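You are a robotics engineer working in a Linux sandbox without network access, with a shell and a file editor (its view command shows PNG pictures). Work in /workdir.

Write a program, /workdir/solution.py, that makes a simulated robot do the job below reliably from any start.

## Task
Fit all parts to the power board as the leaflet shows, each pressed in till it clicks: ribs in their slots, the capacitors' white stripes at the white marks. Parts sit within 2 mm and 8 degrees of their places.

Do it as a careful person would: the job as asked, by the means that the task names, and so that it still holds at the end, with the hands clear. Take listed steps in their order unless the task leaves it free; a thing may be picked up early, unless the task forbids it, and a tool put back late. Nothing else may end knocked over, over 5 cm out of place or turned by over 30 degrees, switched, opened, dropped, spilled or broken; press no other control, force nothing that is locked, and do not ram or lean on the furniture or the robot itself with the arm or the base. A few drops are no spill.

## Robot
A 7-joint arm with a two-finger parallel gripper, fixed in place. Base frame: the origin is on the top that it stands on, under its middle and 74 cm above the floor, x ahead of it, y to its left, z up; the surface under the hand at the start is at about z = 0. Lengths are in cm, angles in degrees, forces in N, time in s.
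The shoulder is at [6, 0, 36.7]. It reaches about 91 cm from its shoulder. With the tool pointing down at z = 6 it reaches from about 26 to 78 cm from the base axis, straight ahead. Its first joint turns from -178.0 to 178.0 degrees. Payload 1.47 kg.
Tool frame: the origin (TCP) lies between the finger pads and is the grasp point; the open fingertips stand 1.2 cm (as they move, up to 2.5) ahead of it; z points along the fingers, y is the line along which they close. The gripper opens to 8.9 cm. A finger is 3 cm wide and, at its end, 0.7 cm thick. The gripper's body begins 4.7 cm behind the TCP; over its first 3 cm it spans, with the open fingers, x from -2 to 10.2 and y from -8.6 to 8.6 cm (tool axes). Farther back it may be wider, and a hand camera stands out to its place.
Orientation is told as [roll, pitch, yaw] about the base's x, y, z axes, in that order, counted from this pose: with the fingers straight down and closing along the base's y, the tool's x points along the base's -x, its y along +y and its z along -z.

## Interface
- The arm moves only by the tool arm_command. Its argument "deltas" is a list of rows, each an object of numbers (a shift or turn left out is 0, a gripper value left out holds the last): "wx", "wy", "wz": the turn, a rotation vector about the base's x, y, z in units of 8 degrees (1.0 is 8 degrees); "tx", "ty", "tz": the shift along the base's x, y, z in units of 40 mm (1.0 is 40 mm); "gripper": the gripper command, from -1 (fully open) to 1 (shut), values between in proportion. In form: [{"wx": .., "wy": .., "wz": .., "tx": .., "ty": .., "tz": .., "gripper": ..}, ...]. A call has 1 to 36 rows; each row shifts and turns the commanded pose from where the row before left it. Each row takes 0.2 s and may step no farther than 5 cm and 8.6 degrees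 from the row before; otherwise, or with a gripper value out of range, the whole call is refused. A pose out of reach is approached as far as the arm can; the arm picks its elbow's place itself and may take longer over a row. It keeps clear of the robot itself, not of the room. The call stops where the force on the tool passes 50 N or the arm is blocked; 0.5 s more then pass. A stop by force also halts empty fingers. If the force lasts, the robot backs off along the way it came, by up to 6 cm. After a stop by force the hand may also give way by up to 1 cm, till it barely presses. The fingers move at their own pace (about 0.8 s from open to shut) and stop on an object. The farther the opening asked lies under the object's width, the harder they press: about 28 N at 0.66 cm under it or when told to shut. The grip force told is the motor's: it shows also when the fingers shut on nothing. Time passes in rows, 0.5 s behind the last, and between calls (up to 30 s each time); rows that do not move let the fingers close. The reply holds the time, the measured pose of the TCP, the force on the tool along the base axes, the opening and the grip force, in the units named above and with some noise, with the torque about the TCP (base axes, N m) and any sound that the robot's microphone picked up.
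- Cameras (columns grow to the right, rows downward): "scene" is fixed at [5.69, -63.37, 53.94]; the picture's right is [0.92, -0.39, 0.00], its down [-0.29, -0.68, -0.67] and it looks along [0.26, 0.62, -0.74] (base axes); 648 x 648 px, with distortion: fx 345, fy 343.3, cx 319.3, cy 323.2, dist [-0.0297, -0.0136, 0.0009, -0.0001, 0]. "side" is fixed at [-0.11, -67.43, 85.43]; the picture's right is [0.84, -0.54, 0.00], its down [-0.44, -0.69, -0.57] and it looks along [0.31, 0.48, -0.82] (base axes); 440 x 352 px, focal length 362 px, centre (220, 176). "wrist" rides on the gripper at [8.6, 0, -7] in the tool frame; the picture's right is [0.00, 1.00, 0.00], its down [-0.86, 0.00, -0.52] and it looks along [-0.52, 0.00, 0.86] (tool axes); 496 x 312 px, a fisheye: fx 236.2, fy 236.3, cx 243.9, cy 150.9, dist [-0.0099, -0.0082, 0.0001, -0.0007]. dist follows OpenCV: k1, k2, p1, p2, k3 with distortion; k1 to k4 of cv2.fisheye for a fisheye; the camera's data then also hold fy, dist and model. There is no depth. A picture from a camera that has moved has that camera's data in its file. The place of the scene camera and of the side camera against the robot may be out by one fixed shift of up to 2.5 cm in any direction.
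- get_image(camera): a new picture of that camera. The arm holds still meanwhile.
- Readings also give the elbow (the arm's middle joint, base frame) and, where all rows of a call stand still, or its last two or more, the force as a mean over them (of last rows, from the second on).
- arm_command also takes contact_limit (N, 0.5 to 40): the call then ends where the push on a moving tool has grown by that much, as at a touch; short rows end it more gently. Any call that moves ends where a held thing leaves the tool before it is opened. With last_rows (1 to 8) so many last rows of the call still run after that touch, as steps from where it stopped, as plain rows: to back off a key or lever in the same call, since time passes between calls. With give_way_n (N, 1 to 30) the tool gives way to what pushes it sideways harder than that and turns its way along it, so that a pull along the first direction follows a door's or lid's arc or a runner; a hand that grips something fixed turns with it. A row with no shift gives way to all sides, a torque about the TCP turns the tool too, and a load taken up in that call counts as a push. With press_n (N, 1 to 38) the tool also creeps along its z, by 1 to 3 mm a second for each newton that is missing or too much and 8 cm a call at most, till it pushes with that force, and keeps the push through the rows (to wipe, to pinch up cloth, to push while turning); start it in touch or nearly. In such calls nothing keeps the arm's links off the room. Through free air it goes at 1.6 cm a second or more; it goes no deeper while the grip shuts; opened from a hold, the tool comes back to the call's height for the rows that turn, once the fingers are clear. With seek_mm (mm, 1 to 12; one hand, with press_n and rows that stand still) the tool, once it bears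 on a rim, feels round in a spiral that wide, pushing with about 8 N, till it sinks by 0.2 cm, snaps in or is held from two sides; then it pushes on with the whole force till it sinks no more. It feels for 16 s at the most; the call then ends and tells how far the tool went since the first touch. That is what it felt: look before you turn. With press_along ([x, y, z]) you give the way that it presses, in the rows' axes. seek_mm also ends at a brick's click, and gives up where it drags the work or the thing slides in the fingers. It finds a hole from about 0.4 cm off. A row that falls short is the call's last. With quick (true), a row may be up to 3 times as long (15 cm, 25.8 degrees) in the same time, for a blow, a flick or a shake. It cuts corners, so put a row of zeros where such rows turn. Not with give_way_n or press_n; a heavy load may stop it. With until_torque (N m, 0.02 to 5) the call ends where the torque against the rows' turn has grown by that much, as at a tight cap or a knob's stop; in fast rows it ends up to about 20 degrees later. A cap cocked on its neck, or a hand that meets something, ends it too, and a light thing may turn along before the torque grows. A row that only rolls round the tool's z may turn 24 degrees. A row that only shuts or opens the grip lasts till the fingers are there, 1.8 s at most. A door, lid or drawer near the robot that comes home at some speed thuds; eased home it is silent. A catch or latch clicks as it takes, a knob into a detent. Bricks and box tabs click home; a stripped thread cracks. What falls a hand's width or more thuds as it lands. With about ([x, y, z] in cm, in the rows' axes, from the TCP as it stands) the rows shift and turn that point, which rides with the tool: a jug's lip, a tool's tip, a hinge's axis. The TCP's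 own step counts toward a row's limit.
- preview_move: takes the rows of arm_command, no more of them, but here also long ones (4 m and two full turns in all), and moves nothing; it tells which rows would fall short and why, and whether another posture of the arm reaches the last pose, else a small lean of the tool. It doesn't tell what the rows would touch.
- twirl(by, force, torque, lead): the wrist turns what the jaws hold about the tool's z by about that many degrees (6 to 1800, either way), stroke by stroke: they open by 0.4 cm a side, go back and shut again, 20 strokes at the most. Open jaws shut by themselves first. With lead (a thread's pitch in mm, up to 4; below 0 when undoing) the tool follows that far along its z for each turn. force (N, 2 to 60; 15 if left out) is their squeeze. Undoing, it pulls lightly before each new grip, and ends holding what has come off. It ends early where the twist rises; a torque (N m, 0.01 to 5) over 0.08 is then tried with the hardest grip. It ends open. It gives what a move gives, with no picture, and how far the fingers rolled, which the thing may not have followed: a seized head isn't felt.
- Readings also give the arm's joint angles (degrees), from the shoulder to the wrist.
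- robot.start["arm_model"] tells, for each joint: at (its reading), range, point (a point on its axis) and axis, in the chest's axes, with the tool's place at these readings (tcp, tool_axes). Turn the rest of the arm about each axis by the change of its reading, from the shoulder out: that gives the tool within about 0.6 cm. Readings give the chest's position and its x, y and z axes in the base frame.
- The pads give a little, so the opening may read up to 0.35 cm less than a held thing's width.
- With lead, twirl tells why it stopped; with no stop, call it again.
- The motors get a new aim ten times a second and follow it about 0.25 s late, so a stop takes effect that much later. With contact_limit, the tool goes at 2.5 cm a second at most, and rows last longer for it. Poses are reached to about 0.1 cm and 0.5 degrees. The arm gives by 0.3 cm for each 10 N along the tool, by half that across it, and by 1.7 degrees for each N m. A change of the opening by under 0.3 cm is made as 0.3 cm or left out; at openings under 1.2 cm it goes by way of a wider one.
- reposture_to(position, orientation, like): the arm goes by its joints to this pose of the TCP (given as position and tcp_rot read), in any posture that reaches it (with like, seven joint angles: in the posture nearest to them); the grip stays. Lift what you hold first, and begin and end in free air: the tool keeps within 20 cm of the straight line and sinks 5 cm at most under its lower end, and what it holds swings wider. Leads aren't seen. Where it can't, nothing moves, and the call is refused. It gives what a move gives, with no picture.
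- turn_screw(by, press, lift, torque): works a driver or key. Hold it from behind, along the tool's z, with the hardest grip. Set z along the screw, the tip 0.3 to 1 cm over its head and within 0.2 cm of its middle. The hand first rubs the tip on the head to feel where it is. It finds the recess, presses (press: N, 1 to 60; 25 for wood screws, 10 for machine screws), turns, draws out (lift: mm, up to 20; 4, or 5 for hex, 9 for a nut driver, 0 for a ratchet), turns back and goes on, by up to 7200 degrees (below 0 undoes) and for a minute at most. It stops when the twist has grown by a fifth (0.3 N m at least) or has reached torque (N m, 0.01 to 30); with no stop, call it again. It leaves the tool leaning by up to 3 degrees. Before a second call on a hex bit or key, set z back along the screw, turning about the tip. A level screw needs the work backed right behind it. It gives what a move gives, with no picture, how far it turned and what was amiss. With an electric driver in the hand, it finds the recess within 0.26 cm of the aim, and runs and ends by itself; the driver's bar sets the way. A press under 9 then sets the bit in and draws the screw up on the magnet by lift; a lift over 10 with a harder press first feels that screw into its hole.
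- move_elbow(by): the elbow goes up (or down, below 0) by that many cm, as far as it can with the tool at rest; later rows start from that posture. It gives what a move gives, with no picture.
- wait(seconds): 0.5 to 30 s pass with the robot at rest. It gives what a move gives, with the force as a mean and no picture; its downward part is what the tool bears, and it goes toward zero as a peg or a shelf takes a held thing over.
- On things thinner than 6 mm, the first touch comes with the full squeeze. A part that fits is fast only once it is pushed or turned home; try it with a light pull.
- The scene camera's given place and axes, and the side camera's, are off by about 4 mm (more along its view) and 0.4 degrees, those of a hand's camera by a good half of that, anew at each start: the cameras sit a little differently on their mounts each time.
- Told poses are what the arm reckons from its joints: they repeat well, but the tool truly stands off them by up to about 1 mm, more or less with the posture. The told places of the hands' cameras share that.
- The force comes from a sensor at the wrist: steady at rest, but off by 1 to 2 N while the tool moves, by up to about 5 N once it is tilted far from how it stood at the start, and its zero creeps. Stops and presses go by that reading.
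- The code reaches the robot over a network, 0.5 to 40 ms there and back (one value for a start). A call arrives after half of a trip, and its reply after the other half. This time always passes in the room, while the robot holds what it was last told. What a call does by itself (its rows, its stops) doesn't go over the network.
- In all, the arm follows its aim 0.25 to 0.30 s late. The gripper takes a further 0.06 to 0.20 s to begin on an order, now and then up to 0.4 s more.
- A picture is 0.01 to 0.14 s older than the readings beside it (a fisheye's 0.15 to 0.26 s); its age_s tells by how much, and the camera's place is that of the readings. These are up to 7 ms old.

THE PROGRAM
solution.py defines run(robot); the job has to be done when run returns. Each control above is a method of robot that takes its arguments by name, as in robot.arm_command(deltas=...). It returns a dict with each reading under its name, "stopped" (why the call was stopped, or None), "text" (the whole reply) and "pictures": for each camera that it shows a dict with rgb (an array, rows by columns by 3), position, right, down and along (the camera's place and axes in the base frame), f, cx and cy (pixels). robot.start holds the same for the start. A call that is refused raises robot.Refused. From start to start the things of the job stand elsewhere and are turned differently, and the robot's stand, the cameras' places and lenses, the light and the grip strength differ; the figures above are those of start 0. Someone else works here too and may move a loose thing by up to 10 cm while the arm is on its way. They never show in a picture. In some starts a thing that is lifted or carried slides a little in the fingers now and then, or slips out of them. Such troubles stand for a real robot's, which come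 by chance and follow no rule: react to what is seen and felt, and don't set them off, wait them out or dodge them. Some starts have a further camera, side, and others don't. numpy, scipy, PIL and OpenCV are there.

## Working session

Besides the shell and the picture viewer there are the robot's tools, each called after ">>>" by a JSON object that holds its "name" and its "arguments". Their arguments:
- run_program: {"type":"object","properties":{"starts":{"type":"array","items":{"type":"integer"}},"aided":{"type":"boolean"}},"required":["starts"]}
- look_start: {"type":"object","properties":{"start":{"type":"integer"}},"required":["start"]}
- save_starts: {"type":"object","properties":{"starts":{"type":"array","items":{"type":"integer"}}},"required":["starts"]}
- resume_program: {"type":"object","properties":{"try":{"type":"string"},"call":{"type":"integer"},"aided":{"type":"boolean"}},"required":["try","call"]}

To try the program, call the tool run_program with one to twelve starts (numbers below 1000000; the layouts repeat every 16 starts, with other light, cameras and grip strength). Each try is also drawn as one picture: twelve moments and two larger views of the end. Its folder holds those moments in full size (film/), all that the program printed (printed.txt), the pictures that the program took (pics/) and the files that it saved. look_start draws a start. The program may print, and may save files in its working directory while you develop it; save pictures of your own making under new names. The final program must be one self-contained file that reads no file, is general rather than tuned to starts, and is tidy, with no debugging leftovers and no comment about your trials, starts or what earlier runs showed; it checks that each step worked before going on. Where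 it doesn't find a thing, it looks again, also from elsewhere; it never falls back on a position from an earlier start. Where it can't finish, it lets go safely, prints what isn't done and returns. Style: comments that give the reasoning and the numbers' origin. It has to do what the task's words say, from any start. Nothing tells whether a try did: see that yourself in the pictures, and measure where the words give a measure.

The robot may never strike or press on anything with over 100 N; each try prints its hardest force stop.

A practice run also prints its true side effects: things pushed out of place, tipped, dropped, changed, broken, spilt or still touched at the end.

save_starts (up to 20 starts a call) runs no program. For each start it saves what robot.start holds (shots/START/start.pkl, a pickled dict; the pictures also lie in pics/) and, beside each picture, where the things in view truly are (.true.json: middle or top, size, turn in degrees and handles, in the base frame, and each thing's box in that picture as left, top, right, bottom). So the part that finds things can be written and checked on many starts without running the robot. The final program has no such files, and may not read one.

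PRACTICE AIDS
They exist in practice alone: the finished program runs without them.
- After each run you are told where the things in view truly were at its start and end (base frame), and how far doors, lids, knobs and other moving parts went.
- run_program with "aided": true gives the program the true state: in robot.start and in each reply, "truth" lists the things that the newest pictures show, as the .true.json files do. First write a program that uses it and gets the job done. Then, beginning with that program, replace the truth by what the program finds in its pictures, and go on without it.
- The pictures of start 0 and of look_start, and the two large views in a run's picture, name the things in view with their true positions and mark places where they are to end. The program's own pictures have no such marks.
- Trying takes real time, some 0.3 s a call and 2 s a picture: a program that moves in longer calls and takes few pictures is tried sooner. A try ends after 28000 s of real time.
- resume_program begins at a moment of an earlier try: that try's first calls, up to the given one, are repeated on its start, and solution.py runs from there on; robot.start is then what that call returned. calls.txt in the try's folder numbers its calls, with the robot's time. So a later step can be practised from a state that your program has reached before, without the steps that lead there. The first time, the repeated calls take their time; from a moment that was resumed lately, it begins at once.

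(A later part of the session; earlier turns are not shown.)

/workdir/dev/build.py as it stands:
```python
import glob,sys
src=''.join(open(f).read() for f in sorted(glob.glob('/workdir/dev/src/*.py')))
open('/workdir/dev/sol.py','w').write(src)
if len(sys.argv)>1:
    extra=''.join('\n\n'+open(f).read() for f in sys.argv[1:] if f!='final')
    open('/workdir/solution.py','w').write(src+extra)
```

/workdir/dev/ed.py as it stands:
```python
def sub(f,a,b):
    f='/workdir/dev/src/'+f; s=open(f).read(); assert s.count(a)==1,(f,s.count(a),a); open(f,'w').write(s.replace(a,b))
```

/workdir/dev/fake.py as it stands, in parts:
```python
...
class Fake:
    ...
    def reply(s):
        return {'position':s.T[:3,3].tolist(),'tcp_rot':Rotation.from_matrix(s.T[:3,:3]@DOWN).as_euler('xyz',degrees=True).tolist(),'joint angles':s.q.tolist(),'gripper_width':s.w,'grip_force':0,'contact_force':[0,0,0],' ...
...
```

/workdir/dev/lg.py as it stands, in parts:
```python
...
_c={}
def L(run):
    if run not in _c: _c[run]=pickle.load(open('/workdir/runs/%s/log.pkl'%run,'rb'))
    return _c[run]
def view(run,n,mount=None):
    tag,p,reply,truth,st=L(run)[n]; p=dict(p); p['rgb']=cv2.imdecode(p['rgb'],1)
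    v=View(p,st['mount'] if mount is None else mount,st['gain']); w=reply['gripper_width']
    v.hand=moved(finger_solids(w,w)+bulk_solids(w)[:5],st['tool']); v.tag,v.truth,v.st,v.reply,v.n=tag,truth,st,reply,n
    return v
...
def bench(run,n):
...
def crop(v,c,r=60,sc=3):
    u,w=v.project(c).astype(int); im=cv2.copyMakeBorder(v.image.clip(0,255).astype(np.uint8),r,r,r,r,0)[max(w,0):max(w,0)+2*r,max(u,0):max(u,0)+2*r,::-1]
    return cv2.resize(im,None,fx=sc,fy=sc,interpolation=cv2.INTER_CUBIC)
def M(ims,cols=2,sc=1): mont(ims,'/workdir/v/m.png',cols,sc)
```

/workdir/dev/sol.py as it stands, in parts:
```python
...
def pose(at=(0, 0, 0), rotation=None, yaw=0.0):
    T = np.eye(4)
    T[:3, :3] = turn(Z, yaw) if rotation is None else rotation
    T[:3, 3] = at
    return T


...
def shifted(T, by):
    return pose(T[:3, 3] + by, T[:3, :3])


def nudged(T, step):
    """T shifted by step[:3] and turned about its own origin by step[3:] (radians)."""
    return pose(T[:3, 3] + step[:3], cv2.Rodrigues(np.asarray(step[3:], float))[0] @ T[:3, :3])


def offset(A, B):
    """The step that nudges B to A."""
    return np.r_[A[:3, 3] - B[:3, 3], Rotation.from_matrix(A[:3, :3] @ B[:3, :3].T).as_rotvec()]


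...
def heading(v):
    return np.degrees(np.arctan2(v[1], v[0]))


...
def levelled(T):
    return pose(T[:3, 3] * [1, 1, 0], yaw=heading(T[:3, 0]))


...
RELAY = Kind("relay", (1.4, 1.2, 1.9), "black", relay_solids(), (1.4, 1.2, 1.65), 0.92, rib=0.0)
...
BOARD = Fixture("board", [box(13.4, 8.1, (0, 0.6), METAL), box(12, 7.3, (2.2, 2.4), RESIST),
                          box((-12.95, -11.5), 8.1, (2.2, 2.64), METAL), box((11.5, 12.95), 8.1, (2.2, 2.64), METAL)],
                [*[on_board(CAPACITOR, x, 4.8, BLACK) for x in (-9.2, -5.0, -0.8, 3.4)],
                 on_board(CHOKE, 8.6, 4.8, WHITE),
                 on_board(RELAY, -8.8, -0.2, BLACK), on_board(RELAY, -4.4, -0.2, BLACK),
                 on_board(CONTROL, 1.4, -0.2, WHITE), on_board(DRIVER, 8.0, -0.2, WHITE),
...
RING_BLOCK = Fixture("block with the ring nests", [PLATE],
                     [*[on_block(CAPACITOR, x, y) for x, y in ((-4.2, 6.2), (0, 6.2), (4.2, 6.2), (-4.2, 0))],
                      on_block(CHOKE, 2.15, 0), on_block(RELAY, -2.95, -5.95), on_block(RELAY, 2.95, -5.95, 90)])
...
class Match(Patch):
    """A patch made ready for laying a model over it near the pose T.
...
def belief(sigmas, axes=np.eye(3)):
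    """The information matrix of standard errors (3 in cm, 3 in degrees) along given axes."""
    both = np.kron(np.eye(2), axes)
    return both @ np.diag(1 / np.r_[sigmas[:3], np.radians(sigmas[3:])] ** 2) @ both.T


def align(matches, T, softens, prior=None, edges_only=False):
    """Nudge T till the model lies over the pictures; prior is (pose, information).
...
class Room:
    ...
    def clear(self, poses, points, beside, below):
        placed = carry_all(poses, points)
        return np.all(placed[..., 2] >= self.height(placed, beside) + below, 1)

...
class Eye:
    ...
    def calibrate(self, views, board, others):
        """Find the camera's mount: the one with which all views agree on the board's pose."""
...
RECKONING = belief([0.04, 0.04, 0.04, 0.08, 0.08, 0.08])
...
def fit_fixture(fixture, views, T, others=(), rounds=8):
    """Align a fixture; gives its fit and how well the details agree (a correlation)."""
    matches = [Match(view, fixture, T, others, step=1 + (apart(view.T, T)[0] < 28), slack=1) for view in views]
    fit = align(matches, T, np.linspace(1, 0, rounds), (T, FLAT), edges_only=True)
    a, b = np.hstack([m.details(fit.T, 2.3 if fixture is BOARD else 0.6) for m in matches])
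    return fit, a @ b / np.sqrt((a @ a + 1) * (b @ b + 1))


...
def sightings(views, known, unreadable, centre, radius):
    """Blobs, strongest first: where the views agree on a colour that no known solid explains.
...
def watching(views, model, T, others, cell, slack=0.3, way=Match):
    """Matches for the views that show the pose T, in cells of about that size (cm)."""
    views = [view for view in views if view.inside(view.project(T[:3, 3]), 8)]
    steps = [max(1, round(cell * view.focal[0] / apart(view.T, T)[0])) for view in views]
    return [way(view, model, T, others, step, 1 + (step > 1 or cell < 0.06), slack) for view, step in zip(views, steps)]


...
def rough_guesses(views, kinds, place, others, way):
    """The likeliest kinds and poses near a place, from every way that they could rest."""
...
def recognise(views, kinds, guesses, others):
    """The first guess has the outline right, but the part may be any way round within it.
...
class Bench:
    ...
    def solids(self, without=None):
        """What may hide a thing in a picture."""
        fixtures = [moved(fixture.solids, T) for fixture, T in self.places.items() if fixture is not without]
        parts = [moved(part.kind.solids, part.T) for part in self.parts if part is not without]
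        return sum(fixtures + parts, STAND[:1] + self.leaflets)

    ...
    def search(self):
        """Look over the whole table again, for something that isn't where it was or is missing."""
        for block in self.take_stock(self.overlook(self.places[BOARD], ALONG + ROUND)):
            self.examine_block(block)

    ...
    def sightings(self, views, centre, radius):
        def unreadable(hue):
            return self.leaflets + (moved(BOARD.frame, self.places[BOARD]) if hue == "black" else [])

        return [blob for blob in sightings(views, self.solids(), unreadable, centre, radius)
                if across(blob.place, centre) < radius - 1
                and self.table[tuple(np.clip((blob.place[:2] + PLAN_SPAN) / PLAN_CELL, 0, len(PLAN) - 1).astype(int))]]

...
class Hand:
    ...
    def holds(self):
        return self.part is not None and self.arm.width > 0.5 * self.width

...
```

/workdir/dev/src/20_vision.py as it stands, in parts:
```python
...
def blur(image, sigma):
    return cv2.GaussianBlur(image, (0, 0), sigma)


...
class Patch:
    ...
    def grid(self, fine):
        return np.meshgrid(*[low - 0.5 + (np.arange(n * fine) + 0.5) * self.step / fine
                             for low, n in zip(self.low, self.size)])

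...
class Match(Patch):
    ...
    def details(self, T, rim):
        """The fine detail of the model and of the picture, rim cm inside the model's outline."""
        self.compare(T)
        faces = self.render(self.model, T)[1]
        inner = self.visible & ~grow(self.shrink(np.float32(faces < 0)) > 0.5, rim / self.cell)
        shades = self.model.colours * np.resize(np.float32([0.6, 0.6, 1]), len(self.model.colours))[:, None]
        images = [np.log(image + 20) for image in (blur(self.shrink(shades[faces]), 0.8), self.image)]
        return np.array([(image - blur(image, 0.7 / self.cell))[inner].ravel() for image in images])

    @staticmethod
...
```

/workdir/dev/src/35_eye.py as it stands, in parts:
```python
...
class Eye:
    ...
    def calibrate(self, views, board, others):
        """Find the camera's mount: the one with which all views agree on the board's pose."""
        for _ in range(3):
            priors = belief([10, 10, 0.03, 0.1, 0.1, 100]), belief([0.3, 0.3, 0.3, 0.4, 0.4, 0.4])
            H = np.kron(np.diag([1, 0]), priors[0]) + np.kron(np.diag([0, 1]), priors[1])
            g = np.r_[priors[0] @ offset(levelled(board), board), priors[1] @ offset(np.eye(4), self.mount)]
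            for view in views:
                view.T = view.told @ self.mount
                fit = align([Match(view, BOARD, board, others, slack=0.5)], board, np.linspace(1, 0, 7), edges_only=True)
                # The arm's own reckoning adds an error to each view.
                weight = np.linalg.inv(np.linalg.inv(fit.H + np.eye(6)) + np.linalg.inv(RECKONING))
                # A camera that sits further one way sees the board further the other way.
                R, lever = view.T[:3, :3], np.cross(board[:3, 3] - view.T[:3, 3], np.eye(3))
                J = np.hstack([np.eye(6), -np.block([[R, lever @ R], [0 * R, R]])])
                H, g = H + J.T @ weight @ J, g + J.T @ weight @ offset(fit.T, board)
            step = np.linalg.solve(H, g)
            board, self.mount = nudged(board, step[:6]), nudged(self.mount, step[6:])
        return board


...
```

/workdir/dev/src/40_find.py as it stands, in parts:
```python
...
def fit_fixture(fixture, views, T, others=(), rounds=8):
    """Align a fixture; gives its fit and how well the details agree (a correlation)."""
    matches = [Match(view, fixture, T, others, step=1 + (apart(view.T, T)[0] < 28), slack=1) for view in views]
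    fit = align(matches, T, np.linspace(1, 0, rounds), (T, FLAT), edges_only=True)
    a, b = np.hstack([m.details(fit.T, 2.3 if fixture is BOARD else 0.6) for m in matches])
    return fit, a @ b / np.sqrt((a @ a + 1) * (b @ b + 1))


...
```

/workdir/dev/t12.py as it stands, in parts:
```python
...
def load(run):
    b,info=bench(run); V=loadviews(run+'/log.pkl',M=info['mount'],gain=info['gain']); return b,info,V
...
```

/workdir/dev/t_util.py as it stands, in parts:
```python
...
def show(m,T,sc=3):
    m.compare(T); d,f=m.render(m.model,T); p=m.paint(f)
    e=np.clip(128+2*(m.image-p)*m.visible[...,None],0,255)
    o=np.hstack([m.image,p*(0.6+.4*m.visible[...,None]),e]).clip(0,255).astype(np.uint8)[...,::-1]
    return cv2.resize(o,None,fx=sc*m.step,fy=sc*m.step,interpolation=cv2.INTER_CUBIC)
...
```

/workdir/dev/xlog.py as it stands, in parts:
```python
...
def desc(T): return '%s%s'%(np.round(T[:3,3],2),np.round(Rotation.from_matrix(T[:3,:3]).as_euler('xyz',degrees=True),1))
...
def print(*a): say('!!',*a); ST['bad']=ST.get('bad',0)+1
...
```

```bash
cd /workdir/dev; python3 - <<'E'
import pickle,numpy as np
np.set_printoptions(suppress=True,precision=2,linewidth=200)
o=pickle.load(open('/workdir/dev/holds.pkl','rb')); ref=None; ds=[]
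for p,x in zip([None]+o,o):
    if x['ref']: ref=x; continue
    if not p['ref']: continue
    d=x['true']-ref['true']; ds.append(d)
    if np.hypot(d[0],d[2])>.22: print(x['run'][4:],x['n'],x['kind'],'w',x['w'],'slide',d,'down in tool: pick',-ref['up'],'goal',-x['up'],'fit err',x['err'],'sh %.2f'%x['share'])
ds=np.array(ds); print(len(ds),np.median(np.abs(ds),0)*1.48)
E
cd ../runs; grep -h -A3 "touch" 015_start{2,4,7,8}/log.txt >/dev/null; python3 - <<'E'
import re,glob,collections,numpy as np
D=collections.defaultdict(list)
for f in sorted(glob.glob('/workdir/runs/015*/log.txt')):
    for l in open(f):
        if 'TAKE' in l: k=re.search(r'TAKE (.*?) at',l)[1]; fin='FINAL' in l; nest='nests' in l
        if ' hold #' in l: m=re.search(r'ERR\[(.*?)\]',l); ez=float(m[1].split()[2]) if m else 0
        m=re.search(r'  (touch|press|seek) .*off \[(.*?)\]',l)
        if m and (fin or nest): D[k,'board' if fin else 'nest',m[1]].append(float(m[2].split()[2])-ez)
for k in sorted(D): print(k,len(D[k]),np.round(np.percentile(D[k],[0,15,50,85,100]),2))
E
```

```text
start2 29 capacitor w 2.96 slide [ 0.16 -0.04  2.23] down in tool: pick [-0. -0.  1.] goal [-0.01 -0.    1.  ] fit err [ 0.57 -0.24  0.16] sh 0.32
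start2 114 relay w 2.79 slide [0.33 0.08 0.26] down in tool: pick [-0.87 -0.    0.5 ] goal [ 0.5  -0.    0.87] fit err [-0.17 -0.14 -0.14] sh 0.17
start2 176 long terminal block w 3.23 slide [-0.07  0.13  0.34] down in tool: pick [-0. -0.  1.] goal [-0. -0.  1.] fit err [ 0.18 -0.01 -0.21] sh 0.24
start3 21 capacitor w 3.0 slide [ 0.02 -0.08  1.08] down in tool: pick [-0. -0.  1.] goal [ 0.   -0.01  1.  ] fit err [0.15 0.04 0.14] sh 0.26
start4 56 capacitor w 4.48 slide [0.22 0.1  0.  ] down in tool: pick [ 0.25 -0.13  0.96] goal [ 0.26 -0.    0.97] fit err [ 0.19 -0.04 -0.09] sh 0.16
139 [0.08 0.09 0.04]
('capacitor', 'board', 'press') 32 [0.46 0.49 0.55 0.74 1.02]
('capacitor', 'board', 'seek') 9 [0.   0.33 0.45 0.56 0.86]
('capacitor', 'board', 'touch') 33 [0.76 0.95 0.99 1.05 1.08]
('capacitor', 'nest', 'press') 8 [0.12 0.47 0.86 0.89 0.97]
('capacitor', 'nest', 'seek') 7 [-0.06 -0.02  0.01  0.15  0.65]
('capacitor', 'nest', 'touch') 22 [-0.02 -0.01  0.05  0.87  0.97]
('control card', 'board', 'press') 4 [-0.01 -0.01  0.01  0.04  0.06]
('control card', 'board', 'touch') 4 [0.79 0.8  0.83 0.86 0.87]
('driver card', 'board', 'press') 4 [-0.04 -0.03  0.03  0.45  0.77]
('driver card', 'board', 'seek') 1 [-0.01 -0.01 -0.01 -0.01 -0.01]
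('driver card', 'board', 'touch') 4 [0.59 0.68 0.81 0.84 0.84]
('long terminal block', 'board', 'press') 4 [0.07 0.08 0.11 0.16 0.19]
('long terminal block', 'board', 'seek') 4 [-0.06 -0.01  0.08  0.13  0.16]
('long terminal block', 'board', 'touch') 4 [0.11 0.11 0.14 0.19 0.21]
('orange fuse', 'board', 'press') 12 [0.26 0.41 0.51 0.58 1.85]
('orange fuse', 'board', 'seek') 2 [0.02 0.05 0.12 0.18 0.21]
('orange fuse', 'board', 'touch') 12 [0.64 1.08 1.41 1.49 1.93]
('relay', 'board', 'press') 9 [0.53 0.54 0.62 0.72 0.81]
('relay', 'board', 'seek') 2 [0.49 0.5  0.53 0.56 0.57]
('relay', 'board', 'touch') 9 [0.68 0.96 1.3  1.34 1.37]
('ring choke', 'board', 'press') 5 [0.04 0.1  0.16 0.38 0.6 ]
('ring choke', 'board', 'seek') 4 [0.05 0.1  0.17 0.2  0.21]
('ring choke', 'board', 'touch') 5 [0.17 0.22 0.31 0.52 0.6 ]
('short terminal block', 'board', 'press') 4 [0.03 0.03 0.04 0.07 0.1 ]
('short terminal block', 'board', 'seek') 1 [0.02 0.02 0.02 0.02 0.02]
('short terminal block', 'board', 'touch') 4 [0.12 0.39 0.78 0.88 0.9 ]
('yellow fuse', 'board', 'press') 4 [-0.02  0.21  0.54  0.59  0.6 ]
('yellow fuse', 'board', 'seek') 1 [-0.05 -0.05 -0.05 -0.05 -0.05]
('yellow fuse', 'board', 'touch') 4 [0.67 0.88 1.25 1.44 1.51]
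```

```bash
cd /workdir/runs; for s in 7 8; do grep -A12 'TAKE \(long\|ring\).*FINAL' 015_start$s/log.txt | grep -v 'hover\|took\|socket d\|SOCKET\|EXAM\|FINAL [a-z]' | cut -c1-130 | head -20; done; grep -B9 -A12 "doesn't go down" 015_start8/log.txt | cut -c1-140
```

```text
 608 TAKE ring choke at [ 45. -16.   2.] cost 1.0 w 1.4 mg 0.60 lean 0->0 board FINAL
 626   hold #91 sh 0.60 e 0.35 aside 0.10 tip 1 gain 1.00 d [0. 0. 0.] ERR[-0.03 -0.02 -0.04] tilt 0/1 yaw 0 
 630   touch f [ 0.  1. -0.] off [ 0.07 -0.04  0.42] 
 632   press f [-0.  2. 11.] off [ 0.09 -0.    0.12] 
 639   seek 3 f [-0.  1.  8.] off [ 0.16 -0.02  0.14]  it sank and bears again, or
 646     heard: snap
 647   bear  9@0.27 17@0.25 24@0.24 30@0.11 1@0.11 side N 3 drift 0.05 rot 0.6
 647   let go at [ 22.4  -38.91   4.76] f [-1. -0.  0.]
--
1196 TAKE long terminal block at [ 45. -16.   2.] cost 2.7 w 3.2 mg 0.60 lean 0->0 board FINAL
1218   hold #157 sh 0.23 e 0.84 aside 0.08 tip 1 gain 1.00 d [-0.02 -0.01 -0.  ] ERR[-0.03  0.04 -0.01] tilt 0/1 yaw 0 
1222   touch f [-0.  0.  1.] off [ 0.05 -0.03  0.15] 
1224   press f [-0.  1. 13.] off [ 0.06 -0.07  0.12] 
1231   seek 3 f [0. 0. 8.] off [0.09 0.01 0.15]  it sank and bears again, or
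1235     heard: snap
1236   bear  13@0.27 22@0.16 4@0.16 side N 1 drift 0.07 rot 0.4
1236   let go at [ 22.98 -29.7    3.91] f [-1.  1.  4.]
 690 TAKE ring choke at [46. 22.  2.] cost 1.0 w 1.4 mg 0.60 lean 0->0 board FINAL
 708   hold #103 sh 0.59 e 0.42 aside 0.18 tip 0 gain 1.00 d [ 0.06  0.07 -0.  ] ERR[-0.04 -0.02 -0.09] tilt 0/0 yaw 0 
 712   touch f [ 0. -0. -0.] off [ 0.06 -0.04  0.22] 
 714     heard: snap
 714   press f [-2.  0. 11.] off [ 0.06 -0.07 -0.05] 
 716   let go at [ 43.34 -11.71   4.74] f [ 1. -1.  2.]
 731 TAKE relay at [43. 13.  1.] cost 9.4 w 2.8 mg 0.40 lean 30->60 table[-16. -40.] up
--
1501 TAKE long terminal block at [46. 22.  2.] cost 2.9 w 3.2 mg 0.60 lean 0->0 board FINAL
1519   hold #194 sh 0.19 e 0.87 aside 0.07 tip 1 gain 1.00 d [-0.04 -0.02 -0.  ] ERR[-0.05  0.05 -0.13] tilt 0/0 yaw -0 
1524   touch f [0. 0. 0.] off [ 0.04 -0.01  0.08] 
1526   press f [-1.  1. 13.] off [ 0.03 -0.01  0.06] 
1535     heard: snap
1535   seek 3 f [-0. -0.  8.] off [ 0.04 -0.   -0.07]  it sank and bears again, or
1537   let go at [37.22 -4.69  3.82] f [-1.  1.  2.]
 731 TAKE relay at [43. 13.  1.] cost 9.4 w 2.8 mg 0.40 lean 30->60 table[-16. -40.] up
 742   hover #107 moved [-0.04 -0.07 -0.  ] ERR[-0.04  0.02  0.03] tilt 90/90 yaw 0
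 746   took #108 w 2.80 grip 28 
 758   hold #109 sh 0.73 e 0.36 aside 0.16 tip 4 gain 1.00 d [0. 0. 0.] ERR[-0.02  0.   -0.14] tilt 4/4 yaw -0 
 759   touch f [  1.  -4. -17.] off [-0.1  -0.1   2.04] 
 762   hold #110 sh 0.73 e 0.36 aside 0.14 tip 3 gain 1.02 d [0. 0. 0.] ERR[-0.    0.01 -0.12] tilt 4/3 yaw -0 
 763   touch f [ -2.  -7. -18.] off [-0.18 -0.14  2.14] 
 765   hold #111 sh 0.70 e 0.37 aside 0.12 tip 2 gain 1.01 d [0. 0. 0.] ERR[-0.01  0.01 -0.17] tilt 3/3 yaw 1 
 766   touch f [ -2.  -7. -18.] off [-0.17 -0.06  2.12] 
 767 !! relay: it doesn't go down there
 780   hold #112 sh 0.26 e 0.83 aside 0.06 tip 1 gain 1.01 d [ 0.01  0.01 -0.  ] ERR[ 0.04  0.03 -0.02] tilt 90/90 yaw -1 
 783   touch f [ 0. -0.  1.] off [ 0.03 -0.08 -0.02] 
 783   let go at [42.79 12.84  1.21] f [-0. -0.  0.]
 799 EXAMINE [43. 13.  1.] #113-115 relay ERR[0.05 0.17 0.  ] tilt 90/90 yaw -0 []
 799 TAKE relay at [43. 13.  1.] cost 9.9 w 2.8 mg 0.25 lean 45->45 table[46. 22.] up
 808   hover #116 moved [ 0.01 -0.08  0.  ] ERR[0.06 0.08 0.  ] tilt 90/90 yaw -0
 812   took #117 w 2.80 grip 28 
 822   hold #118 sh 0.06 e 0.97 aside 0.05 tip 0 gain 1.00 d [0.01 0.01 0.  ] ERR[-0.05 -0.05 -0.05] tilt 0/0 yaw 0 
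 825   touch f [ 0. -0.  1.] off [-0.05  0.03 -0.  ] 
 825   let go at [46.45 22.03  1.9 ] f [-1.  0.  1.]
 828 TAKE relay at [46. 22.  2.] cost 1.1 w 2.8 mg 0.60 lean 0->0 board FINAL
 832   hover #119 moved [-0.04  0.08 -0.  ] ERR[-0.09  0.07  0.  ] tilt 0/0 yaw -0
```

```bash
cd /workdir/dev; cat > t51.py <<'E'
from lg import *
v=view('015_start8',109); print(v.reply['joint angles'],v.reply['contact_force'],view('015_start8',110).reply['contact_force'])
b=bench('015_start8',109); tb=(b.table*80+b.bare*120).astype(np.uint8)[::-1,::-1]
tb=cv2.cvtColor(tb,cv2.COLOR_GRAY2BGR)
def px(p): return (int(400-(p[1]+100)*2),int(400-(p[0]+100)*2))
cv2.circle(tb,px((-16,-40)),4,(0,0,255),-1); cv2.circle(tb,px((0,0)),6,(255,0,0),-1); cv2.circle(tb,px(b.places[BOARD][:2,3]),6,(0,255,0),-1)
sc=cv2.imread('/workdir/shots/8/pics/000_scene.png')
M([v.rgb[...,::-1],tb,cv2.resize(sc,(400,400))],3)
E
python3 t51.py
```

```text
[-39.4, 79.0, -58.3, 110.4, 18.0, 50.4, 110.4] [-1.2, 6.3, 19.8] [2.7, 10.0, 22.5]
```

View /workdir/v/m.png

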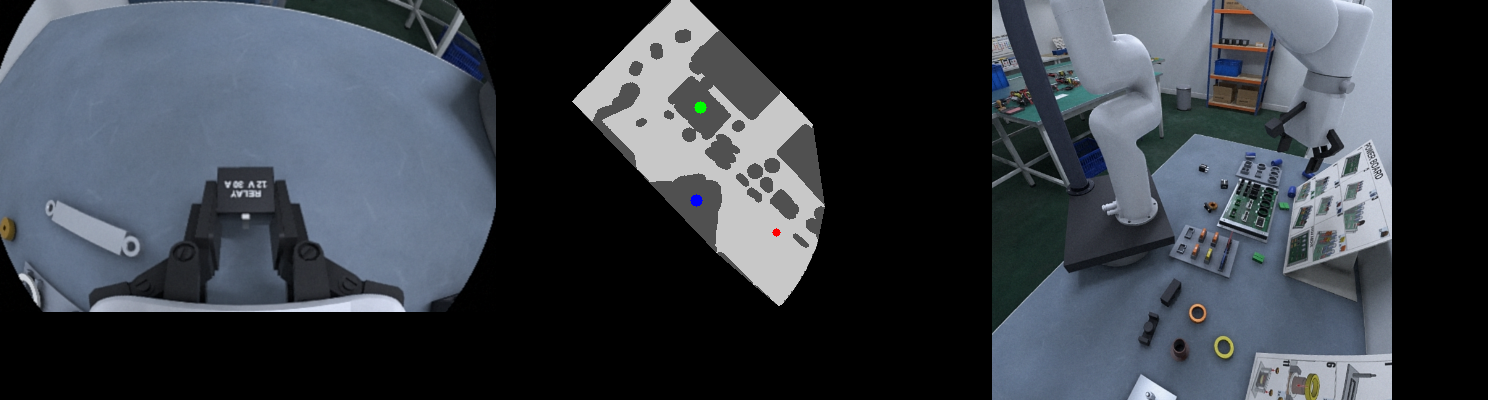

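```bash
cd /workdir/runs; grep -B5 -A6 "grip is 0.00" 015_start8/log.txt | cut -c1-170; echo; grep -n "stop" 015_start4/calls.txt | head -3;  grep -n "50 N\|passed" 015_start4/log.txt | head -3; awk '/SOCKET 6/,0' 015_start0/log.txt | cut -c1-150 | head -24; grep -c EXAMINE 015_start*/log.txt; grep -h stripe 015_start0/log.txt | cut -c1-100
```

```text
1388   press f [-2. -1. 10.] off [ 0.07 -0.12  0.01] 
1390   let go at [41.36 -0.59  3.91] f [ 0. -1.  3.]
1392 SOCKET 14 long terminal block real 1439
1392 TAKE long terminal block at [58. -6.  1.] cost 12.7 w 3.0 mg 0.25 lean 20->0 table[46. 22.] lying
1401   hover #178 moved [-0.04 -0.08  0.  ] ERR[0.08 0.21 0.14] tilt 110/90 yaw -180
1407 !! long terminal block: the grip is 0.00 wide, not 3.00
1431 EXAMINE [58. -6.  1.] #179-182 long  ERR[ 0.1   0.12 -0.02] tilt 90/90 yaw 0 []
1431 TAKE long terminal block at [58. -7.  1.] cost 13.8 w 3.0 mg 0.40 lean 0->0 table[46. 22.] lying
1443   hover #183 moved [0.   0.01 0.  ] ERR[ 0.11  0.13 -0.02] tilt 90/90 yaw 0
1447   took #184 w 3.00 grip 28 
1457   hold #185 sh 0.28 e 0.70 aside 0.15 tip 3 gain 0.95 d [-0.06 -0.04 -0.  ] ERR[ 0.   -0.02  0.06] tilt 90/90 yaw 0 
1460   touch f [-0. -0.  1.] off [ 0.01 -0.03  0.06] 

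 807 SOCKET 6 relay real 868
 832 EXAMINE [ 52. -11.   2.] #99-101  [('bla', 0.36)]
 854 EXAMINE [ 56. -16.   3.] #102-104  []
 864 EXAMINE [38. -4.  3.] #105-107  []
 876 EXAMINE [26. -8.  2.] #108-110  [('bla', 0.59)]
 904 SURVEY #120 mount [-0.36  0.65 -0.06][ 0.7  1.1 -0. ] ['[ 34.4  -29.28  -0.  ][  0.5  -0.5 -89.6]', '[32.95 -5.28 -0.  ][  0.    0.  -89.6]', '[ 
 934 EXAMINE [ 28. -15.   4.] #120-123  [('bla', 0.68)]
 976 EXAMINE [ 22. -78.   2.] #124-127  [('bla', 0.71), ('bla', 0.62), ('bla', 0.45)]
1028 EXAMINE [ 23. -71.   2.] #128-131  [('bla', 0.73), ('bla', 0.55), ('cop', 0.41)]
1065 EXAMINE [27. -8.  2.] #132-134  [('bla', 0.6)]
1094 SURVEY #144 mount [-0.36  0.65 -0.06][ 0.7  1.1 -0. ] ['[ 34.4  -29.28  -0.  ][  0.5  -0.5 -89.6]', '[32.95 -5.28 -0.  ][  0.    0.  -89.6]', '[ 
1123 EXAMINE [ 28. -14.   2.] #144-147  [('bla', 0.67)]
1141 EXAMINE [27. -8.  2.] #148-150  [('bla', 0.61)]
1186 EXAMINE [ 22. -78.   2.] #151-154  [('bla', 0.63), ('bla', 0.55), ('bla', 0.46)]
1234 EXAMINE [ 23. -71.   2.] #155-158  [('bla', 0.73), ('bla', 0.59), ('cop', 0.41)]
1234 !! relay: it's nowhere to be seen
1234 !! No close look: can't get a view
1272 EXAMINE [ 34. -12.   1.] #159-161  [('bla', 0.56)]
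1289 EXAMINE [39. -9.  2.] #162-164  []
1300 EXAMINE [39. -4.  3.] #165-167  []
1346 SURVEY #180 mount [-0.36  0.65 -0.06][ 0.7  1.1 -0. ] ['[ 34.4  -29.28  -0.  ][  0.5  -0.5 -89.6]', '[33.03 -5.16 -0.  ][  0.    0.  -88.7]', '[ 
1377 EXAMINE [ 29. -13.   2.] #180-183  [('bla', 0.7)]
1398 EXAMINE [27. -8.  3.] #184-186  [('bla', 0.6)]
1437 EXAMINE [ 23. -79.   2.] #187-190  [('bla', 0.64), ('bla', 0.61), ('cop', 0.24)]
015_start0/log.txt:47
015_start10/log.txt:24
015_start2/log.txt:20
015_start3/log.txt:24
015_start4/log.txt:21
015_start5/log.txt:5
015_start7/log.txt:17
015_start8/log.txt:25
 102   stripe #18 turned 2.6 ERR[ 0.06 -0.07  0.08] tilt 0/0 yaw 3
 148   stripe #22 turned 2.2 ERR[ 0.09 -0.3  -0.04] tilt 1/3 yaw 2
 225   stripe #32 turned 6.1 ERR[ 0.18 -0.04  0.1 ] tilt 0/5 yaw -1
 280   stripe #36 turned 2.7 ERR[ 0.22 -0.2  -0.01] tilt 1/1 yaw -1
 350   stripe #46 turned 4.9 ERR[0.08 0.01 0.17] tilt 0/0 yaw 1
 389   stripe #50 turned 0.8 ERR[ 0.25 -0.2   0.03] tilt 1/1 yaw 1
 504   stripe #66 turned 33.6 ERR[ 0.08 -0.07  0.09] tilt 0/0 yaw 0
 544   stripe #70 turned 0.2 ERR[ 0.28 -0.2   0.07] tilt 1/1 yaw 1
```

```bash
cd /workdir/dev; cat > t52.py <<'E'
from lg import *
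run='015_start0'
v=view(run,121); print([t for t in v.truth if t['name']=='relay'])
ims=[crop(view(run,n),np.array([27.8,-13.9,1.8]),55,2) for n in (120,121,122,123)]+[crop(view(run,n),np.array([26.5,-8,1.8]),55,2) for n in (108,109)]
top=np.hstack(ims); print([ (n,L(run)[n][0][-40:]) for n in range(4,10)])
ns=[n for n in range(15) if 'look_at' in L(run)[n][0] and 'examine' not in L(run)[n][0]]
b=[cv2.resize(view(run,n).rgb[...,::-1],(330,208)) for n in ns]
cv2.imwrite('/workdir/v/m.png',np.vstack([top,np.hstack(b)])); print(ns)
E
python3 t52.py; grep -h SURVEY ../runs/015*/log.txt ../runs/014*/log.txt | grep '^ *[0-9][0-9] \|^ *1[0-2][0-9] ' | cut -c1-110
```

```text
[{'name': 'relay', 'centre': [34.0, -20.2, 4.3], 'size': [2.8, 2.6, 3.8], 'yaw': -91.0, 'tilt': 2, 'foot_top_z': [2.4, 6.3]}, {'name': 'relay', 'centre': [27.8, -13.9, 1.8], 'size': [2.8, 2.6, 3.8], 'yaw': -102.0, 'tilt': 90, 'foot_top_z': [0.0, 3.6]}]
[(4, 'n/run/survey/overlook/overlook/look_from'), (5, 'run/run/run/survey/look_at/look_from'), (6, 'run/run/run/survey/look_at/look_from'), (7, 'run/run/run/survey/look_at/look_from'), (8, 'run/run/run/survey/look_at/look_from'), (9, 'n/survey/examine_block/look_at/look_from')]
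[5, 6, 7, 8]
  73 SURVEY #15 mount [-0.36  0.65 -0.06][ 0.7  1.1 -0. ] ['[ 34.4  -29.28  -0.  ][  0.5  -0.5 -89.6]', '[32.9
  87 SURVEY #15 mount [0.22 0.06 0.11][-0.  -0.2  0.2] ['[49.51  8.45  0.  ][   0.    -0.1 -135.2]', '[65.42 2
  96 SURVEY #17 mount [-0.1   0.19 -0.06][-0.2  0.2  0.3] ['[ 30.87 -33.91  -0.  ][ -0.1  -0.3 180. ]', '[ 54.
  85 SURVEY #15 mount [0.16 0.1  0.35][-0.4 -0.2  0.1] ['[34.12 41.05  0.  ][  0.1  -0.1 -90.3]', '[21.37 61.9
  70 SURVEY #15 mount [ 0.08 -0.06 -0.01][-0.3 -0.1  0.1] ['[ 31.01 -34.02   0.  ][   0.   -0. -180.]', '[ 54.
  81 SURVEY #15 mount [ 0.29  0.12 -0.14][ 0.1 -0.2  0.3] ['[46.07  4.9  -0.  ][   0.2   -0.1 -135.6]', '[58.6
  76 SURVEY #15 mount [ 0.06 -0.03 -0.41][-0.1  0.2 -0.1] ['[ 30.95 -34.12  -0.  ][  0.   0. 180.]', '[ 54.77 
  74 SURVEY #15 mount [-0.06 -0.25 -0.44][ 0.1 -0.   0.2] ['[46.04 -2.03 -0.  ][   0.    0. -135.]', '[61.96 1
  89 SURVEY #17 mount [-0.36  0.07 -0.28][-0.2  0.1  0.3] ['[ 24.74 -23.48  -0.  ][   0.1   -0.1 -135.2]', '[3
  80 SURVEY #15 mount [ 0.04  0.25 -0.1 ][0.3 0.  0. ] ['[38.97 34.05 -0.  ][-0.  -0.  -0.2]', '[15.16 32.79 -
  85 SURVEY #15 mount [0.12 0.08 0.36][-0.4 -0.1  0.1] ['[34.11 41.05  0.  ][  0.1  -0.1 -90.2]', '[21.38 62.0
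  82 SURVEY #16 mount [-0.14  0.14 -0.08][0.  0.1 0.1] ['[ 35.96 -34.    -0.  ][   0.1   -0.1 -179.7]', '[ 59.
```

View /workdir/v/m.png

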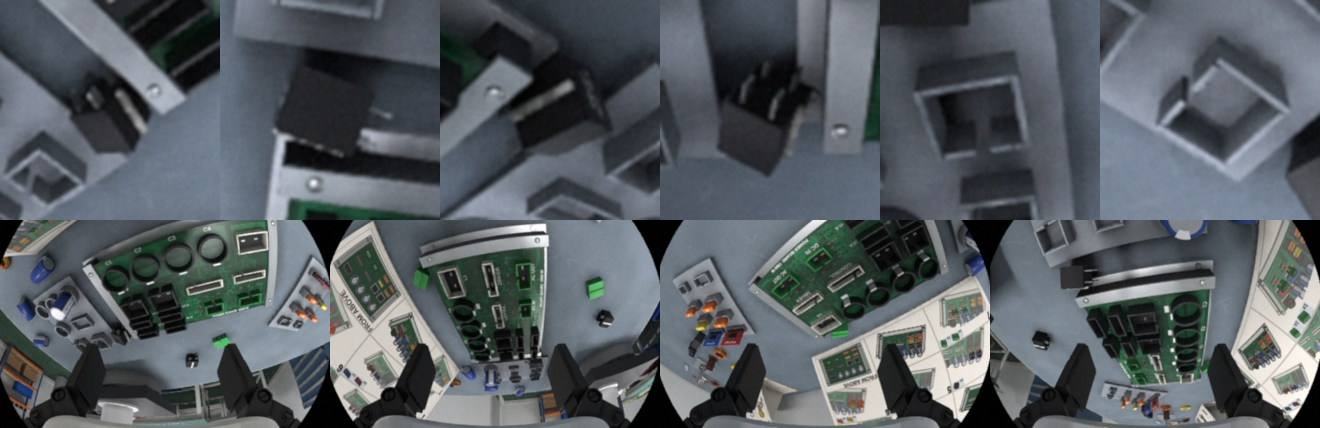

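```bash
cd /workdir/dev; cat > t53.py <<'E'
from lg import *
run='015_start0'
b=bench(run,5); board=b.places[BOARD]; print(desc(board))
views=[view(run,n,np.eye(4)) for n in (5,6,7,8)]
for it in range(2):
  for v in views:
    T0=board if it==0 else pose((34.1,-29,0),yaw=-90)
    m=Match(v,BOARD,T0,b.solids(without=BOARD),slack=.5); f=align([m],T0,np.linspace(1,0,7),edges_only=True)
    print(v.n,desc(f.T),'e %.2f'%f.edges,'sd',np.sqrt(np.diag(np.linalg.inv(f.H+np.eye(6))))*[1,1,1,57,57,57])
e=b.eye; e.mount=np.eye(4); T=e.calibrate(views,pose((34.1,-29,0),yaw=-90),b.solids(without=BOARD)); print(desc(T),desc(e.mount))
print(desc(e.calibrate(views,T,b.solids(without=BOARD))),desc(e.mount))
M([show(Match(v,BOARD,T,b.solids(without=BOARD),slack=.5),T,1) for v in views[:2]],1)
E
python3 t53.py
```

```text
[ 34.17 -29.52   0.  ] rot [  0.   0. -90.]
5 [ 34.6  -29.18  -0.  ] rot [ -0.2  -0.7 -90.5] e 0.68 sd [0.004 0.002 0.005 0.032 0.041 0.022]
6 [ 34.09 -29.75   0.09] rot [ -0.1  -0.6 -90.1] e 0.69 sd [0.004 0.006 0.007 0.036 0.059 0.021]
7 [ 34.46 -29.21  -0.92] rot [ -0.3  -2.2 -91.1] e 0.48 sd [0.006 0.004 0.008 0.053 0.062 0.037]
8 [ 34.02 -30.02  -0.51] rot [ -0.2   1.4 -90.7] e 0.42 sd [0.005 0.008 0.008 0.03  0.051 0.028]
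5 [ 34.53 -29.15   0.05] rot [  0.   -0.4 -90.6] e 0.69 sd [0.004 0.002 0.004 0.031 0.041 0.021]
6 [ 34.08 -28.94  -0.3 ] rot [ -1.6  -0.8 -90. ] e 0.54 sd [0.004 0.006 0.009 0.033 0.051 0.023]
7 [ 33.92 -28.8   -0.21] rot [  0.   -0.4 -89.5] e 0.49 sd [0.005 0.004 0.007 0.05  0.061 0.034]
8 [ 34.17 -28.58  -0.01] rot [  0.2  -0.3 -90.1] e 0.74 sd [0.004 0.006 0.006 0.029 0.041 0.021]
[ 34.12 -29.04   0.  ] rot [  0.  -0. -90.] [0.07 0.29 0.46] rot [-0.2 -0.  -0.1]
[ 34.12 -29.04   0.  ] rot [  0.   -0.1 -90. ] [0.07 0.29 0.46] rot [-0.2 -0.  -0.1]
```

```bash
cd /workdir/dev; python3 - <<'E'
from ed import sub
sub('35_eye.py','''        for _ in range(3):
            priors =''','''        for step in (4, 2, 1, 1):       # coarse to fine: the sockets' rims offer many false fits
            priors =''')
sub('35_eye.py','''                fit = align([Match(view, BOARD, board, others, slack=0.5)], board, np.linspace(1, 0, 7), edges_only=True)
''','''                match = Match(view, BOARD, board, others, step, 1 + (step > 1), 0.5 * step)
                fit = align([match], board, np.linspace(1, 0, 6), edges_only=True)
''')
sub('35_eye.py','''            step = np.linalg.solve(H, g)
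            board, self.mount = nudged(board, step[:6]), nudged(self.mount, step[6:])
''','''            change = np.linalg.solve(H, g)
            board, self.mount = nudged(board, change[:6]), nudged(self.mount, change[6:])
''')
E
python3 build.py; cat > t54.py <<'E'
from lg import *
import lg
for run in ['015_start%d'%s for s in (0,2,3,5,7,10)]+['014_start1','014_start6']:
    ns=[n for n in range(14) if L(run)[n][0].endswith('survey/look_at/look_from')]
    b=bench(run,ns[0]); board=b.places[BOARD]; views=[view(run,n,np.eye(4)) for n in ns]; e=b.eye; out=[]; t=time.time()
    for d in ((0,0,0),(.6,0,0),(-.4,.5,0),(-.4,-.5,0)):
        e.mount=np.eye(4); T=e.calibrate(views,shifted(board,d),b.solids(without=BOARD)); out.append(np.r_[T[:2,3],heading(T[:3,0]),e.mount[:3,3]])
    out=np.array(out); print(run,np.round(out[0],2),'spread',np.ptp(out,axis=0).round(2),'%.0fs'%((time.time()-t)/4)); lg._c.clear()
E
python3 t54.py
```

```text
015_start0 [ 34.12 -29.04 -90.06   0.07   0.29   0.45] spread [0.27 0.27 0.55 0.41 0.41 0.56] 2s
015_start2 [ 30.86 -33.93 179.68  -0.02   0.19  -0.05] spread [  0.18   0.36 358.02   0.62   0.66   0.59] 2s
015_start3 [ 34.12  41.05 -90.28   0.16   0.1    0.35] spread [0.04 0.2  0.67 0.23 0.19 0.26] 2s
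015_start5 [  46.05    4.82 -135.99    0.38    0.14   -0.25] spread [0.01 0.03 0.09 0.03 0.01 0.03] 2s
015_start7 [ 30.93 -34.11 179.99   0.05  -0.03  -0.44] spread [0.   0.   0.01 0.01 0.   0.  ] 2s
015_start10 [  49.5     8.45 -135.15    0.21    0.07    0.11] spread [0.   0.   0.01 0.   0.   0.  ] 2s
014_start1 [  24.73  -23.48 -135.23   -0.35    0.07   -0.28] spread [0.   0.   0.03 0.01 0.   0.  ] 2s
014_start6 [  35.97  -33.99 -179.73   -0.14    0.13   -0.07] spread [0.01 0.   0.03 0.01 0.   0.01] 2s
```

```bash
cd /workdir/dev; cat > t55.py <<'E'
from lg import *
import lg
TR={'015_start0':(34.1,-29,-90),'015_start2':(31,-34,180),'015_start3':(34,41,-90),'015_start5':(45.96,4.95,-135),'015_start7':(31,-34,180),'015_start8':(45.96,-2.12,-135),'014_start1':(24.75,-23.33,-135),'014_start6':(36,-34,180)}
def cal(views,board,others,sched,eo,inner):
    mount=np.eye(4)
    for step,soft in sched:
        priors = belief([10, 10, 0.03, 0.1, 0.1, 100]), belief([0.3, 0.3, 0.3, 0.4, 0.4, 0.4])
        H = np.kron(np.diag([1, 0]), priors[0]) + np.kron(np.diag([0, 1]), priors[1])
        g = np.r_[priors[0] @ offset(levelled(board), board), priors[1] @ offset(np.eye(4), mount)]; ed=[]
        for view in views:
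            view.T = view.told @ mount
            fit = align([Match(view, BOARD, board, others, step, 1+(step>1), .5*step)], board, [soft]*inner, edges_only=eo); ed.append(fit.edges)
            weight = np.linalg.inv(np.linalg.inv(fit.H + np.eye(6)) + np.linalg.inv(RECKONING)*step**2)
            R, lever = view.T[:3, :3], np.cross(board[:3, 3] - view.T[:3, 3], np.eye(3))
            J = np.hstack([np.eye(6), -np.block([[R, lever @ R], [0 * R, R]])])
            H, g = H + J.T @ weight @ J, g + J.T @ weight @ offset(fit.T, board)
        c = np.linalg.solve(H, g); board, mount = nudged(board, c[:6]), nudged(mount, c[6:])
    return board,mount,ed
V={'A':([(3,1)]*3+[(2,1)]*3+[(1,1)]*3+[(1,0)]*3,True,3),'B':([(2,1.5)]*4+[(2,.5)]*2+[(1,.5)]*3+[(1,0)]*2,True,3),'C':([(1,2)]*4+[(1,1)]*3+[(1,0)]*3,True,3)}
for run,tr in TR.items():
    ns=[n for n in range(14) if L(run)[n][0].endswith('survey/look_at/look_from')]
    b=bench(run,ns[0]); board=b.places[BOARD]; views=[view(run,n,np.eye(4)) for n in ns]; print(run,'start err',(board[:2,3]-tr[:2]).round(2))
    for name,a in V.items():
        out=[]; t=time.time()
        for d in ((0,0,0),(.6,0,0),(-.4,.5,0),(-.4,-.5,0)):
            T,m,ed=cal(views,shifted(board,d),b.solids(without=BOARD),*a); out.append(np.r_[T[:2,3]-tr[:2],(heading(T[:3,0])-tr[2]+180)%360-180,m[:3,3],min(ed)])
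        out=np.array(out); print('  ',name,np.round(out[0],2),'spread',np.ptp(out[:,:6],axis=0).max().round(2),'e',out[:,6].round(2),'%.0fs'%((time.time()-t)/4))
    lg._c.clear()
E
python3 t55.py
```

```text
015_start0 start err [ 0.07 -0.52]
   A [ 0.02 -0.04 -0.05  0.07  0.3   0.44  0.71] spread 0.64 e [0.71 0.45 0.71 0.44] 4s
   B [ 0.16 -0.17  0.69 -0.25  0.97  0.05  0.44] spread 0.76 e [0.44 0.45 0.71 0.45] 4s
   C [ 0.21 -0.22  0.59 -0.13  0.66  0.03  0.45] spread 1.9 e [0.45 0.31 0.71 0.36] 5s
015_start2 start err [ 0.06 -0.11]
   A [-0.15  0.07 -0.49  0.01  0.21 -0.04  0.66] spread 0.35 e [0.66 0.66 0.66 0.58] 4s
   B [-0.14  0.07 -0.43  0.    0.2  -0.05  0.66] spread 0.35 e [0.66 0.63 0.66 0.59] 4s
   C [-0.13 -0.   -0.18 -0.14  0.42 -0.17  0.64] spread 0.39 e [0.64 0.66 0.66 0.59] 5s
015_start3 start err [-0.13  0.31]
   A [ 0.11  0.04 -0.1   0.08  0.1   0.32  0.74] spread 0.48 e [0.74 0.74 0.47 0.74] 4s
   B [ 0.11  0.05 -0.11  0.09  0.1   0.33  0.74] spread 0.46 e [0.74 0.74 0.5  0.74] 4s
   C [ 0.11  0.05 -0.11  0.08  0.1   0.33  0.74] spread 0.38 e [0.74 0.74 0.5  0.73] 5s
015_start5 start err [0.09 0.25]
   A [ 0.1  -0.06 -0.59  0.26  0.15 -0.17  0.66] spread 0.03 e [0.66 0.65 0.65 0.66] 4s
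   B [ 0.1  -0.05 -0.55  0.25  0.14 -0.15  0.66] spread 0.01 e [0.66 0.66 0.66 0.66] 4s
   C [ 0.1  -0.06 -0.61  0.26  0.15 -0.17  0.65] spread 0.03 e [0.65 0.65 0.65 0.65] 5s
015_start7 start err [ 0.09 -0.1 ]
   A [-0.09 -0.1  -0.06  0.03 -0.04 -0.47  0.72] spread 0.0 e [0.72 0.72 0.72 0.72] 4s
   B [-0.09 -0.1  -0.06  0.04 -0.04 -0.47  0.72] spread 0.0 e [0.72 0.72 0.72 0.72] 4s
   C [-0.09 -0.1  -0.06  0.03 -0.04 -0.47  0.72] spread 0.01 e [0.72 0.72 0.72 0.72] 5s
015_start8 start err [-0.1   0.42]
   A [ 0.03  0.08 -0.14 -0.03 -0.27 -0.48  0.73] spread 0.01 e [0.73 0.73 0.73 0.73] 5s
   B [ 0.03  0.08 -0.14 -0.03 -0.27 -0.47  0.73] spread 1.57 e [0.73 0.73 0.2  0.73] 4s
   C [ 0.03  0.08 -0.14 -0.03 -0.28 -0.48  0.73] spread 1.68 e [0.73 0.73 0.21 0.73] 5s
014_start1 start err [ 0.2  -0.31]
   A [-0.02 -0.15 -0.26 -0.35  0.06 -0.28  0.74] spread 0.01 e [0.74 0.74 0.74 0.74] 4s
   B [-0.02 -0.15 -0.27 -0.35  0.07 -0.28  0.74] spread 0.04 e [0.74 0.74 0.74 0.74] 4s
   C [-0.02 -0.15 -0.26 -0.35  0.07 -0.28  0.74] spread 2.62 e [0.74 0.26 0.74 0.44] 5s
014_start6 start err [-0.19 -0.14]
   A [-0.04  0.01  0.23 -0.14  0.14 -0.09  0.73] spread 0.0 e [0.73 0.73 0.73 0.73] 4s
   B [-0.04  0.01  0.23 -0.14  0.14 -0.09  0.73] spread 0.0 e [0.73 0.73 0.73 0.73] 4s
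   C [-0.04  0.01  0.23 -0.14  0.13 -0.09  0.73] spread 0.01 e [0.73 0.73 0.73 0.73] 5s
```

```bash
cd /workdir/dev; python3 - <<'E'
from ed import sub
sub('20_vision.py','''        """The fine detail of the model and of the picture, rim cm inside the model's outline."""
''','''        """The fine detail of the model and of the picture, and the cells rim cm inside the model's outline."""
''')
sub('20_vision.py','''        return np.array([(image - blur(image, 0.7 / self.cell))[inner].ravel() for image in images])
''','''        return *[image - blur(image, 0.7 / self.cell) for image in images], inner

    def slid_into_place(self, T, within):
        """T shifted along the table, by up to so many cm, to where the details agree best.
        Rows of rims offer many false fits, which small steps never get out of."""
        model, picture, inner = self.details(T, 0.3)
        n = int(within / self.cell) + 1
        picture = np.pad(picture * self.visible[..., None], [(n, n), (n, n), (0, 0)])
        best = cv2.minMaxLoc(cv2.matchTemplate(picture, model * inner[..., None], cv2.TM_CCORR))[3]
        middle = np.array([axis[inner].mean() for axis in self.grid(1)]) if inner.any() else self.low
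        rays = np.array([self.view.rays(*uv) for uv in (middle, middle + (np.array(best) - n) * self.step)])
        before, after = rays / rays[:, 2:] * (T[2, 3] + 2 - self.origin[2])
        return shifted(T, after - before)
''')
sub('40_find.py','''    a, b = np.hstack([m.details(fit.T, 2.3 if fixture is BOARD else 0.6) for m in matches])
''','''    details = [m.details(fit.T, 2.3 if fixture is BOARD else 0.6) for m in matches]
    a, b = np.hstack([[model[inner].ravel(), picture[inner].ravel()] for model, picture, inner in details])
''')
sub('35_eye.py','''        for step in (4, 2, 1, 1):       # coarse to fine: the sockets' rims offer many false fits
''','''        for within in (1.3, 0.8, 0.4, 0):
''')
sub('35_eye.py','''                match = Match(view, BOARD, board, others, step, 1 + (step > 1), 0.5 * step)
                fit = align([match], board, np.linspace(1, 0, 6), edges_only=True)
''','''                match = Match(view, BOARD, board, others, slack=0.5 + within)
                start = match.slid_into_place(board, within) if within else board
                fit = align([match], start, np.linspace(1, 0, 6), edges_only=True)
''')
E
python3 build.py; python3 t54.py
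```

```text
015_start0 [ 34.12 -29.04 -90.04   0.07   0.29   0.45] spread [0.   0.   0.01 0.   0.   0.  ] 4s
015_start2 [ 30.87 -33.91 179.89  -0.07   0.19  -0.06] spread [0.01 0.   0.03 0.01 0.01 0.01] 4s
015_start3 [ 34.11  41.04 -90.21   0.13   0.1    0.35] spread [0.   0.   0.04 0.02 0.   0.  ] 4s
015_start5 [  46.07    4.92 -135.52    0.25    0.12   -0.12] spread [0.   0.01 0.07 0.03 0.01 0.01] 4s
015_start7 [ 30.94 -34.11 179.98   0.06  -0.03  -0.42] spread [0.01 0.   0.   0.   0.   0.01] 4s
015_start10 [  49.5     8.45 -135.15    0.22    0.06    0.11] spread [0.   0.   0.01 0.01 0.   0.  ] 4s
014_start1 [  24.73  -23.48 -135.25   -0.35    0.07   -0.28] spread [0.   0.   0.02 0.01 0.   0.  ] 4s
014_start6 [  35.96  -33.99 -179.78   -0.13    0.14   -0.09] spread [0.01 0.   0.05 0.01 0.01 0.02] 4s
```

```bash
cd /workdir/dev; cat > t56.py <<'E'
from lg import *
run='015_start0'
mt=pose((.07,.29,.45),Rotation.from_euler('xyz',(-.2,0,-.1),degrees=True).as_matrix())
b=bench(run,120); b.places[BOARD]=pose((34.12,-29.04,0),yaw=-90)
for p in b.parts:
    if p.socket: p.T=b.places[BOARD]@p.socket.seat
ims=[]
for ns in ((120,121,122,123),(144,145,146,147),(180,181,182,183)):
    vs=[view(run,n,mt) for n in ns]
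    b.places[RING_BLOCK]=levelled(fit_fixture(RING_BLOCK,vs,b.places[RING_BLOCK],b.solids(without=RING_BLOCK))[0].T)
    bl=[x for x in b.sightings(vs,np.array([28,-14,0.]),9) if x.hue=='black'][0]; print(bl.place,bl.strength,desc(b.places[RING_BLOCK]))
    o=b.solids()
    for way in (Outline,Match):
        g=rough_guesses(vs,[RELAY],bl.place,o,way); p,sh=recognise(vs,[RELAY],g,o); f=align(watching(vs,RELAY,p.T,o,.07),p.T,(0,))
        print('  ',way.__name__,desc(p.T),p.sure,'%.2f'%sh,'share %.2f edges %.2f'%(f.share,f.edges))
    if not ims: ims=[show(m,p.T,2) for m in watching(vs,RELAY,p.T,o,.07)]
M(ims,2)
E
python3 t56.py
```

```text
[ 27.8 -13.8   1.6] 0.6595663 [32.85 -5.09 -0.  ] rot [  0.    0.  -88.9]
   Outline [ 27.8  -13.22   1.13] rot [-80.5  -3.  166.6] True 1.00 share 0.40 edges 0.37
   Match [ 27.69 -14.     1.17] rot [-90.5  -4.1  -3.2] True 1.00 share 0.37 edges 0.36
[ 27.8 -13.    1.6] 0.6537243 [32.91 -5.08 -0.  ] rot [  0.   0. -89.]
   Outline [ 27.55 -14.19   1.75] rot [-110.6   -7.1  -16.5] True 1.00 share 0.37 edges 0.37
   Match [ 27.27 -13.64   1.44] rot [ -82.9   -9.6 -109.6] True 1.00 share 0.37 edges 0.35
[ 27.8 -13.4   1.6] 0.6889218 [32.86 -5.14 -0.  ] rot [  0.    0.  -88.9]
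   Outline [ 27.81 -13.45   1.3 ] rot [-52.2  -2.5 153.3] True 1.00 share 0.41 edges 0.24
   Match [ 27.33 -13.65   1.48] rot [ -85.2  -16.8 -111. ] True 1.00 share 0.40 edges 0.25
```

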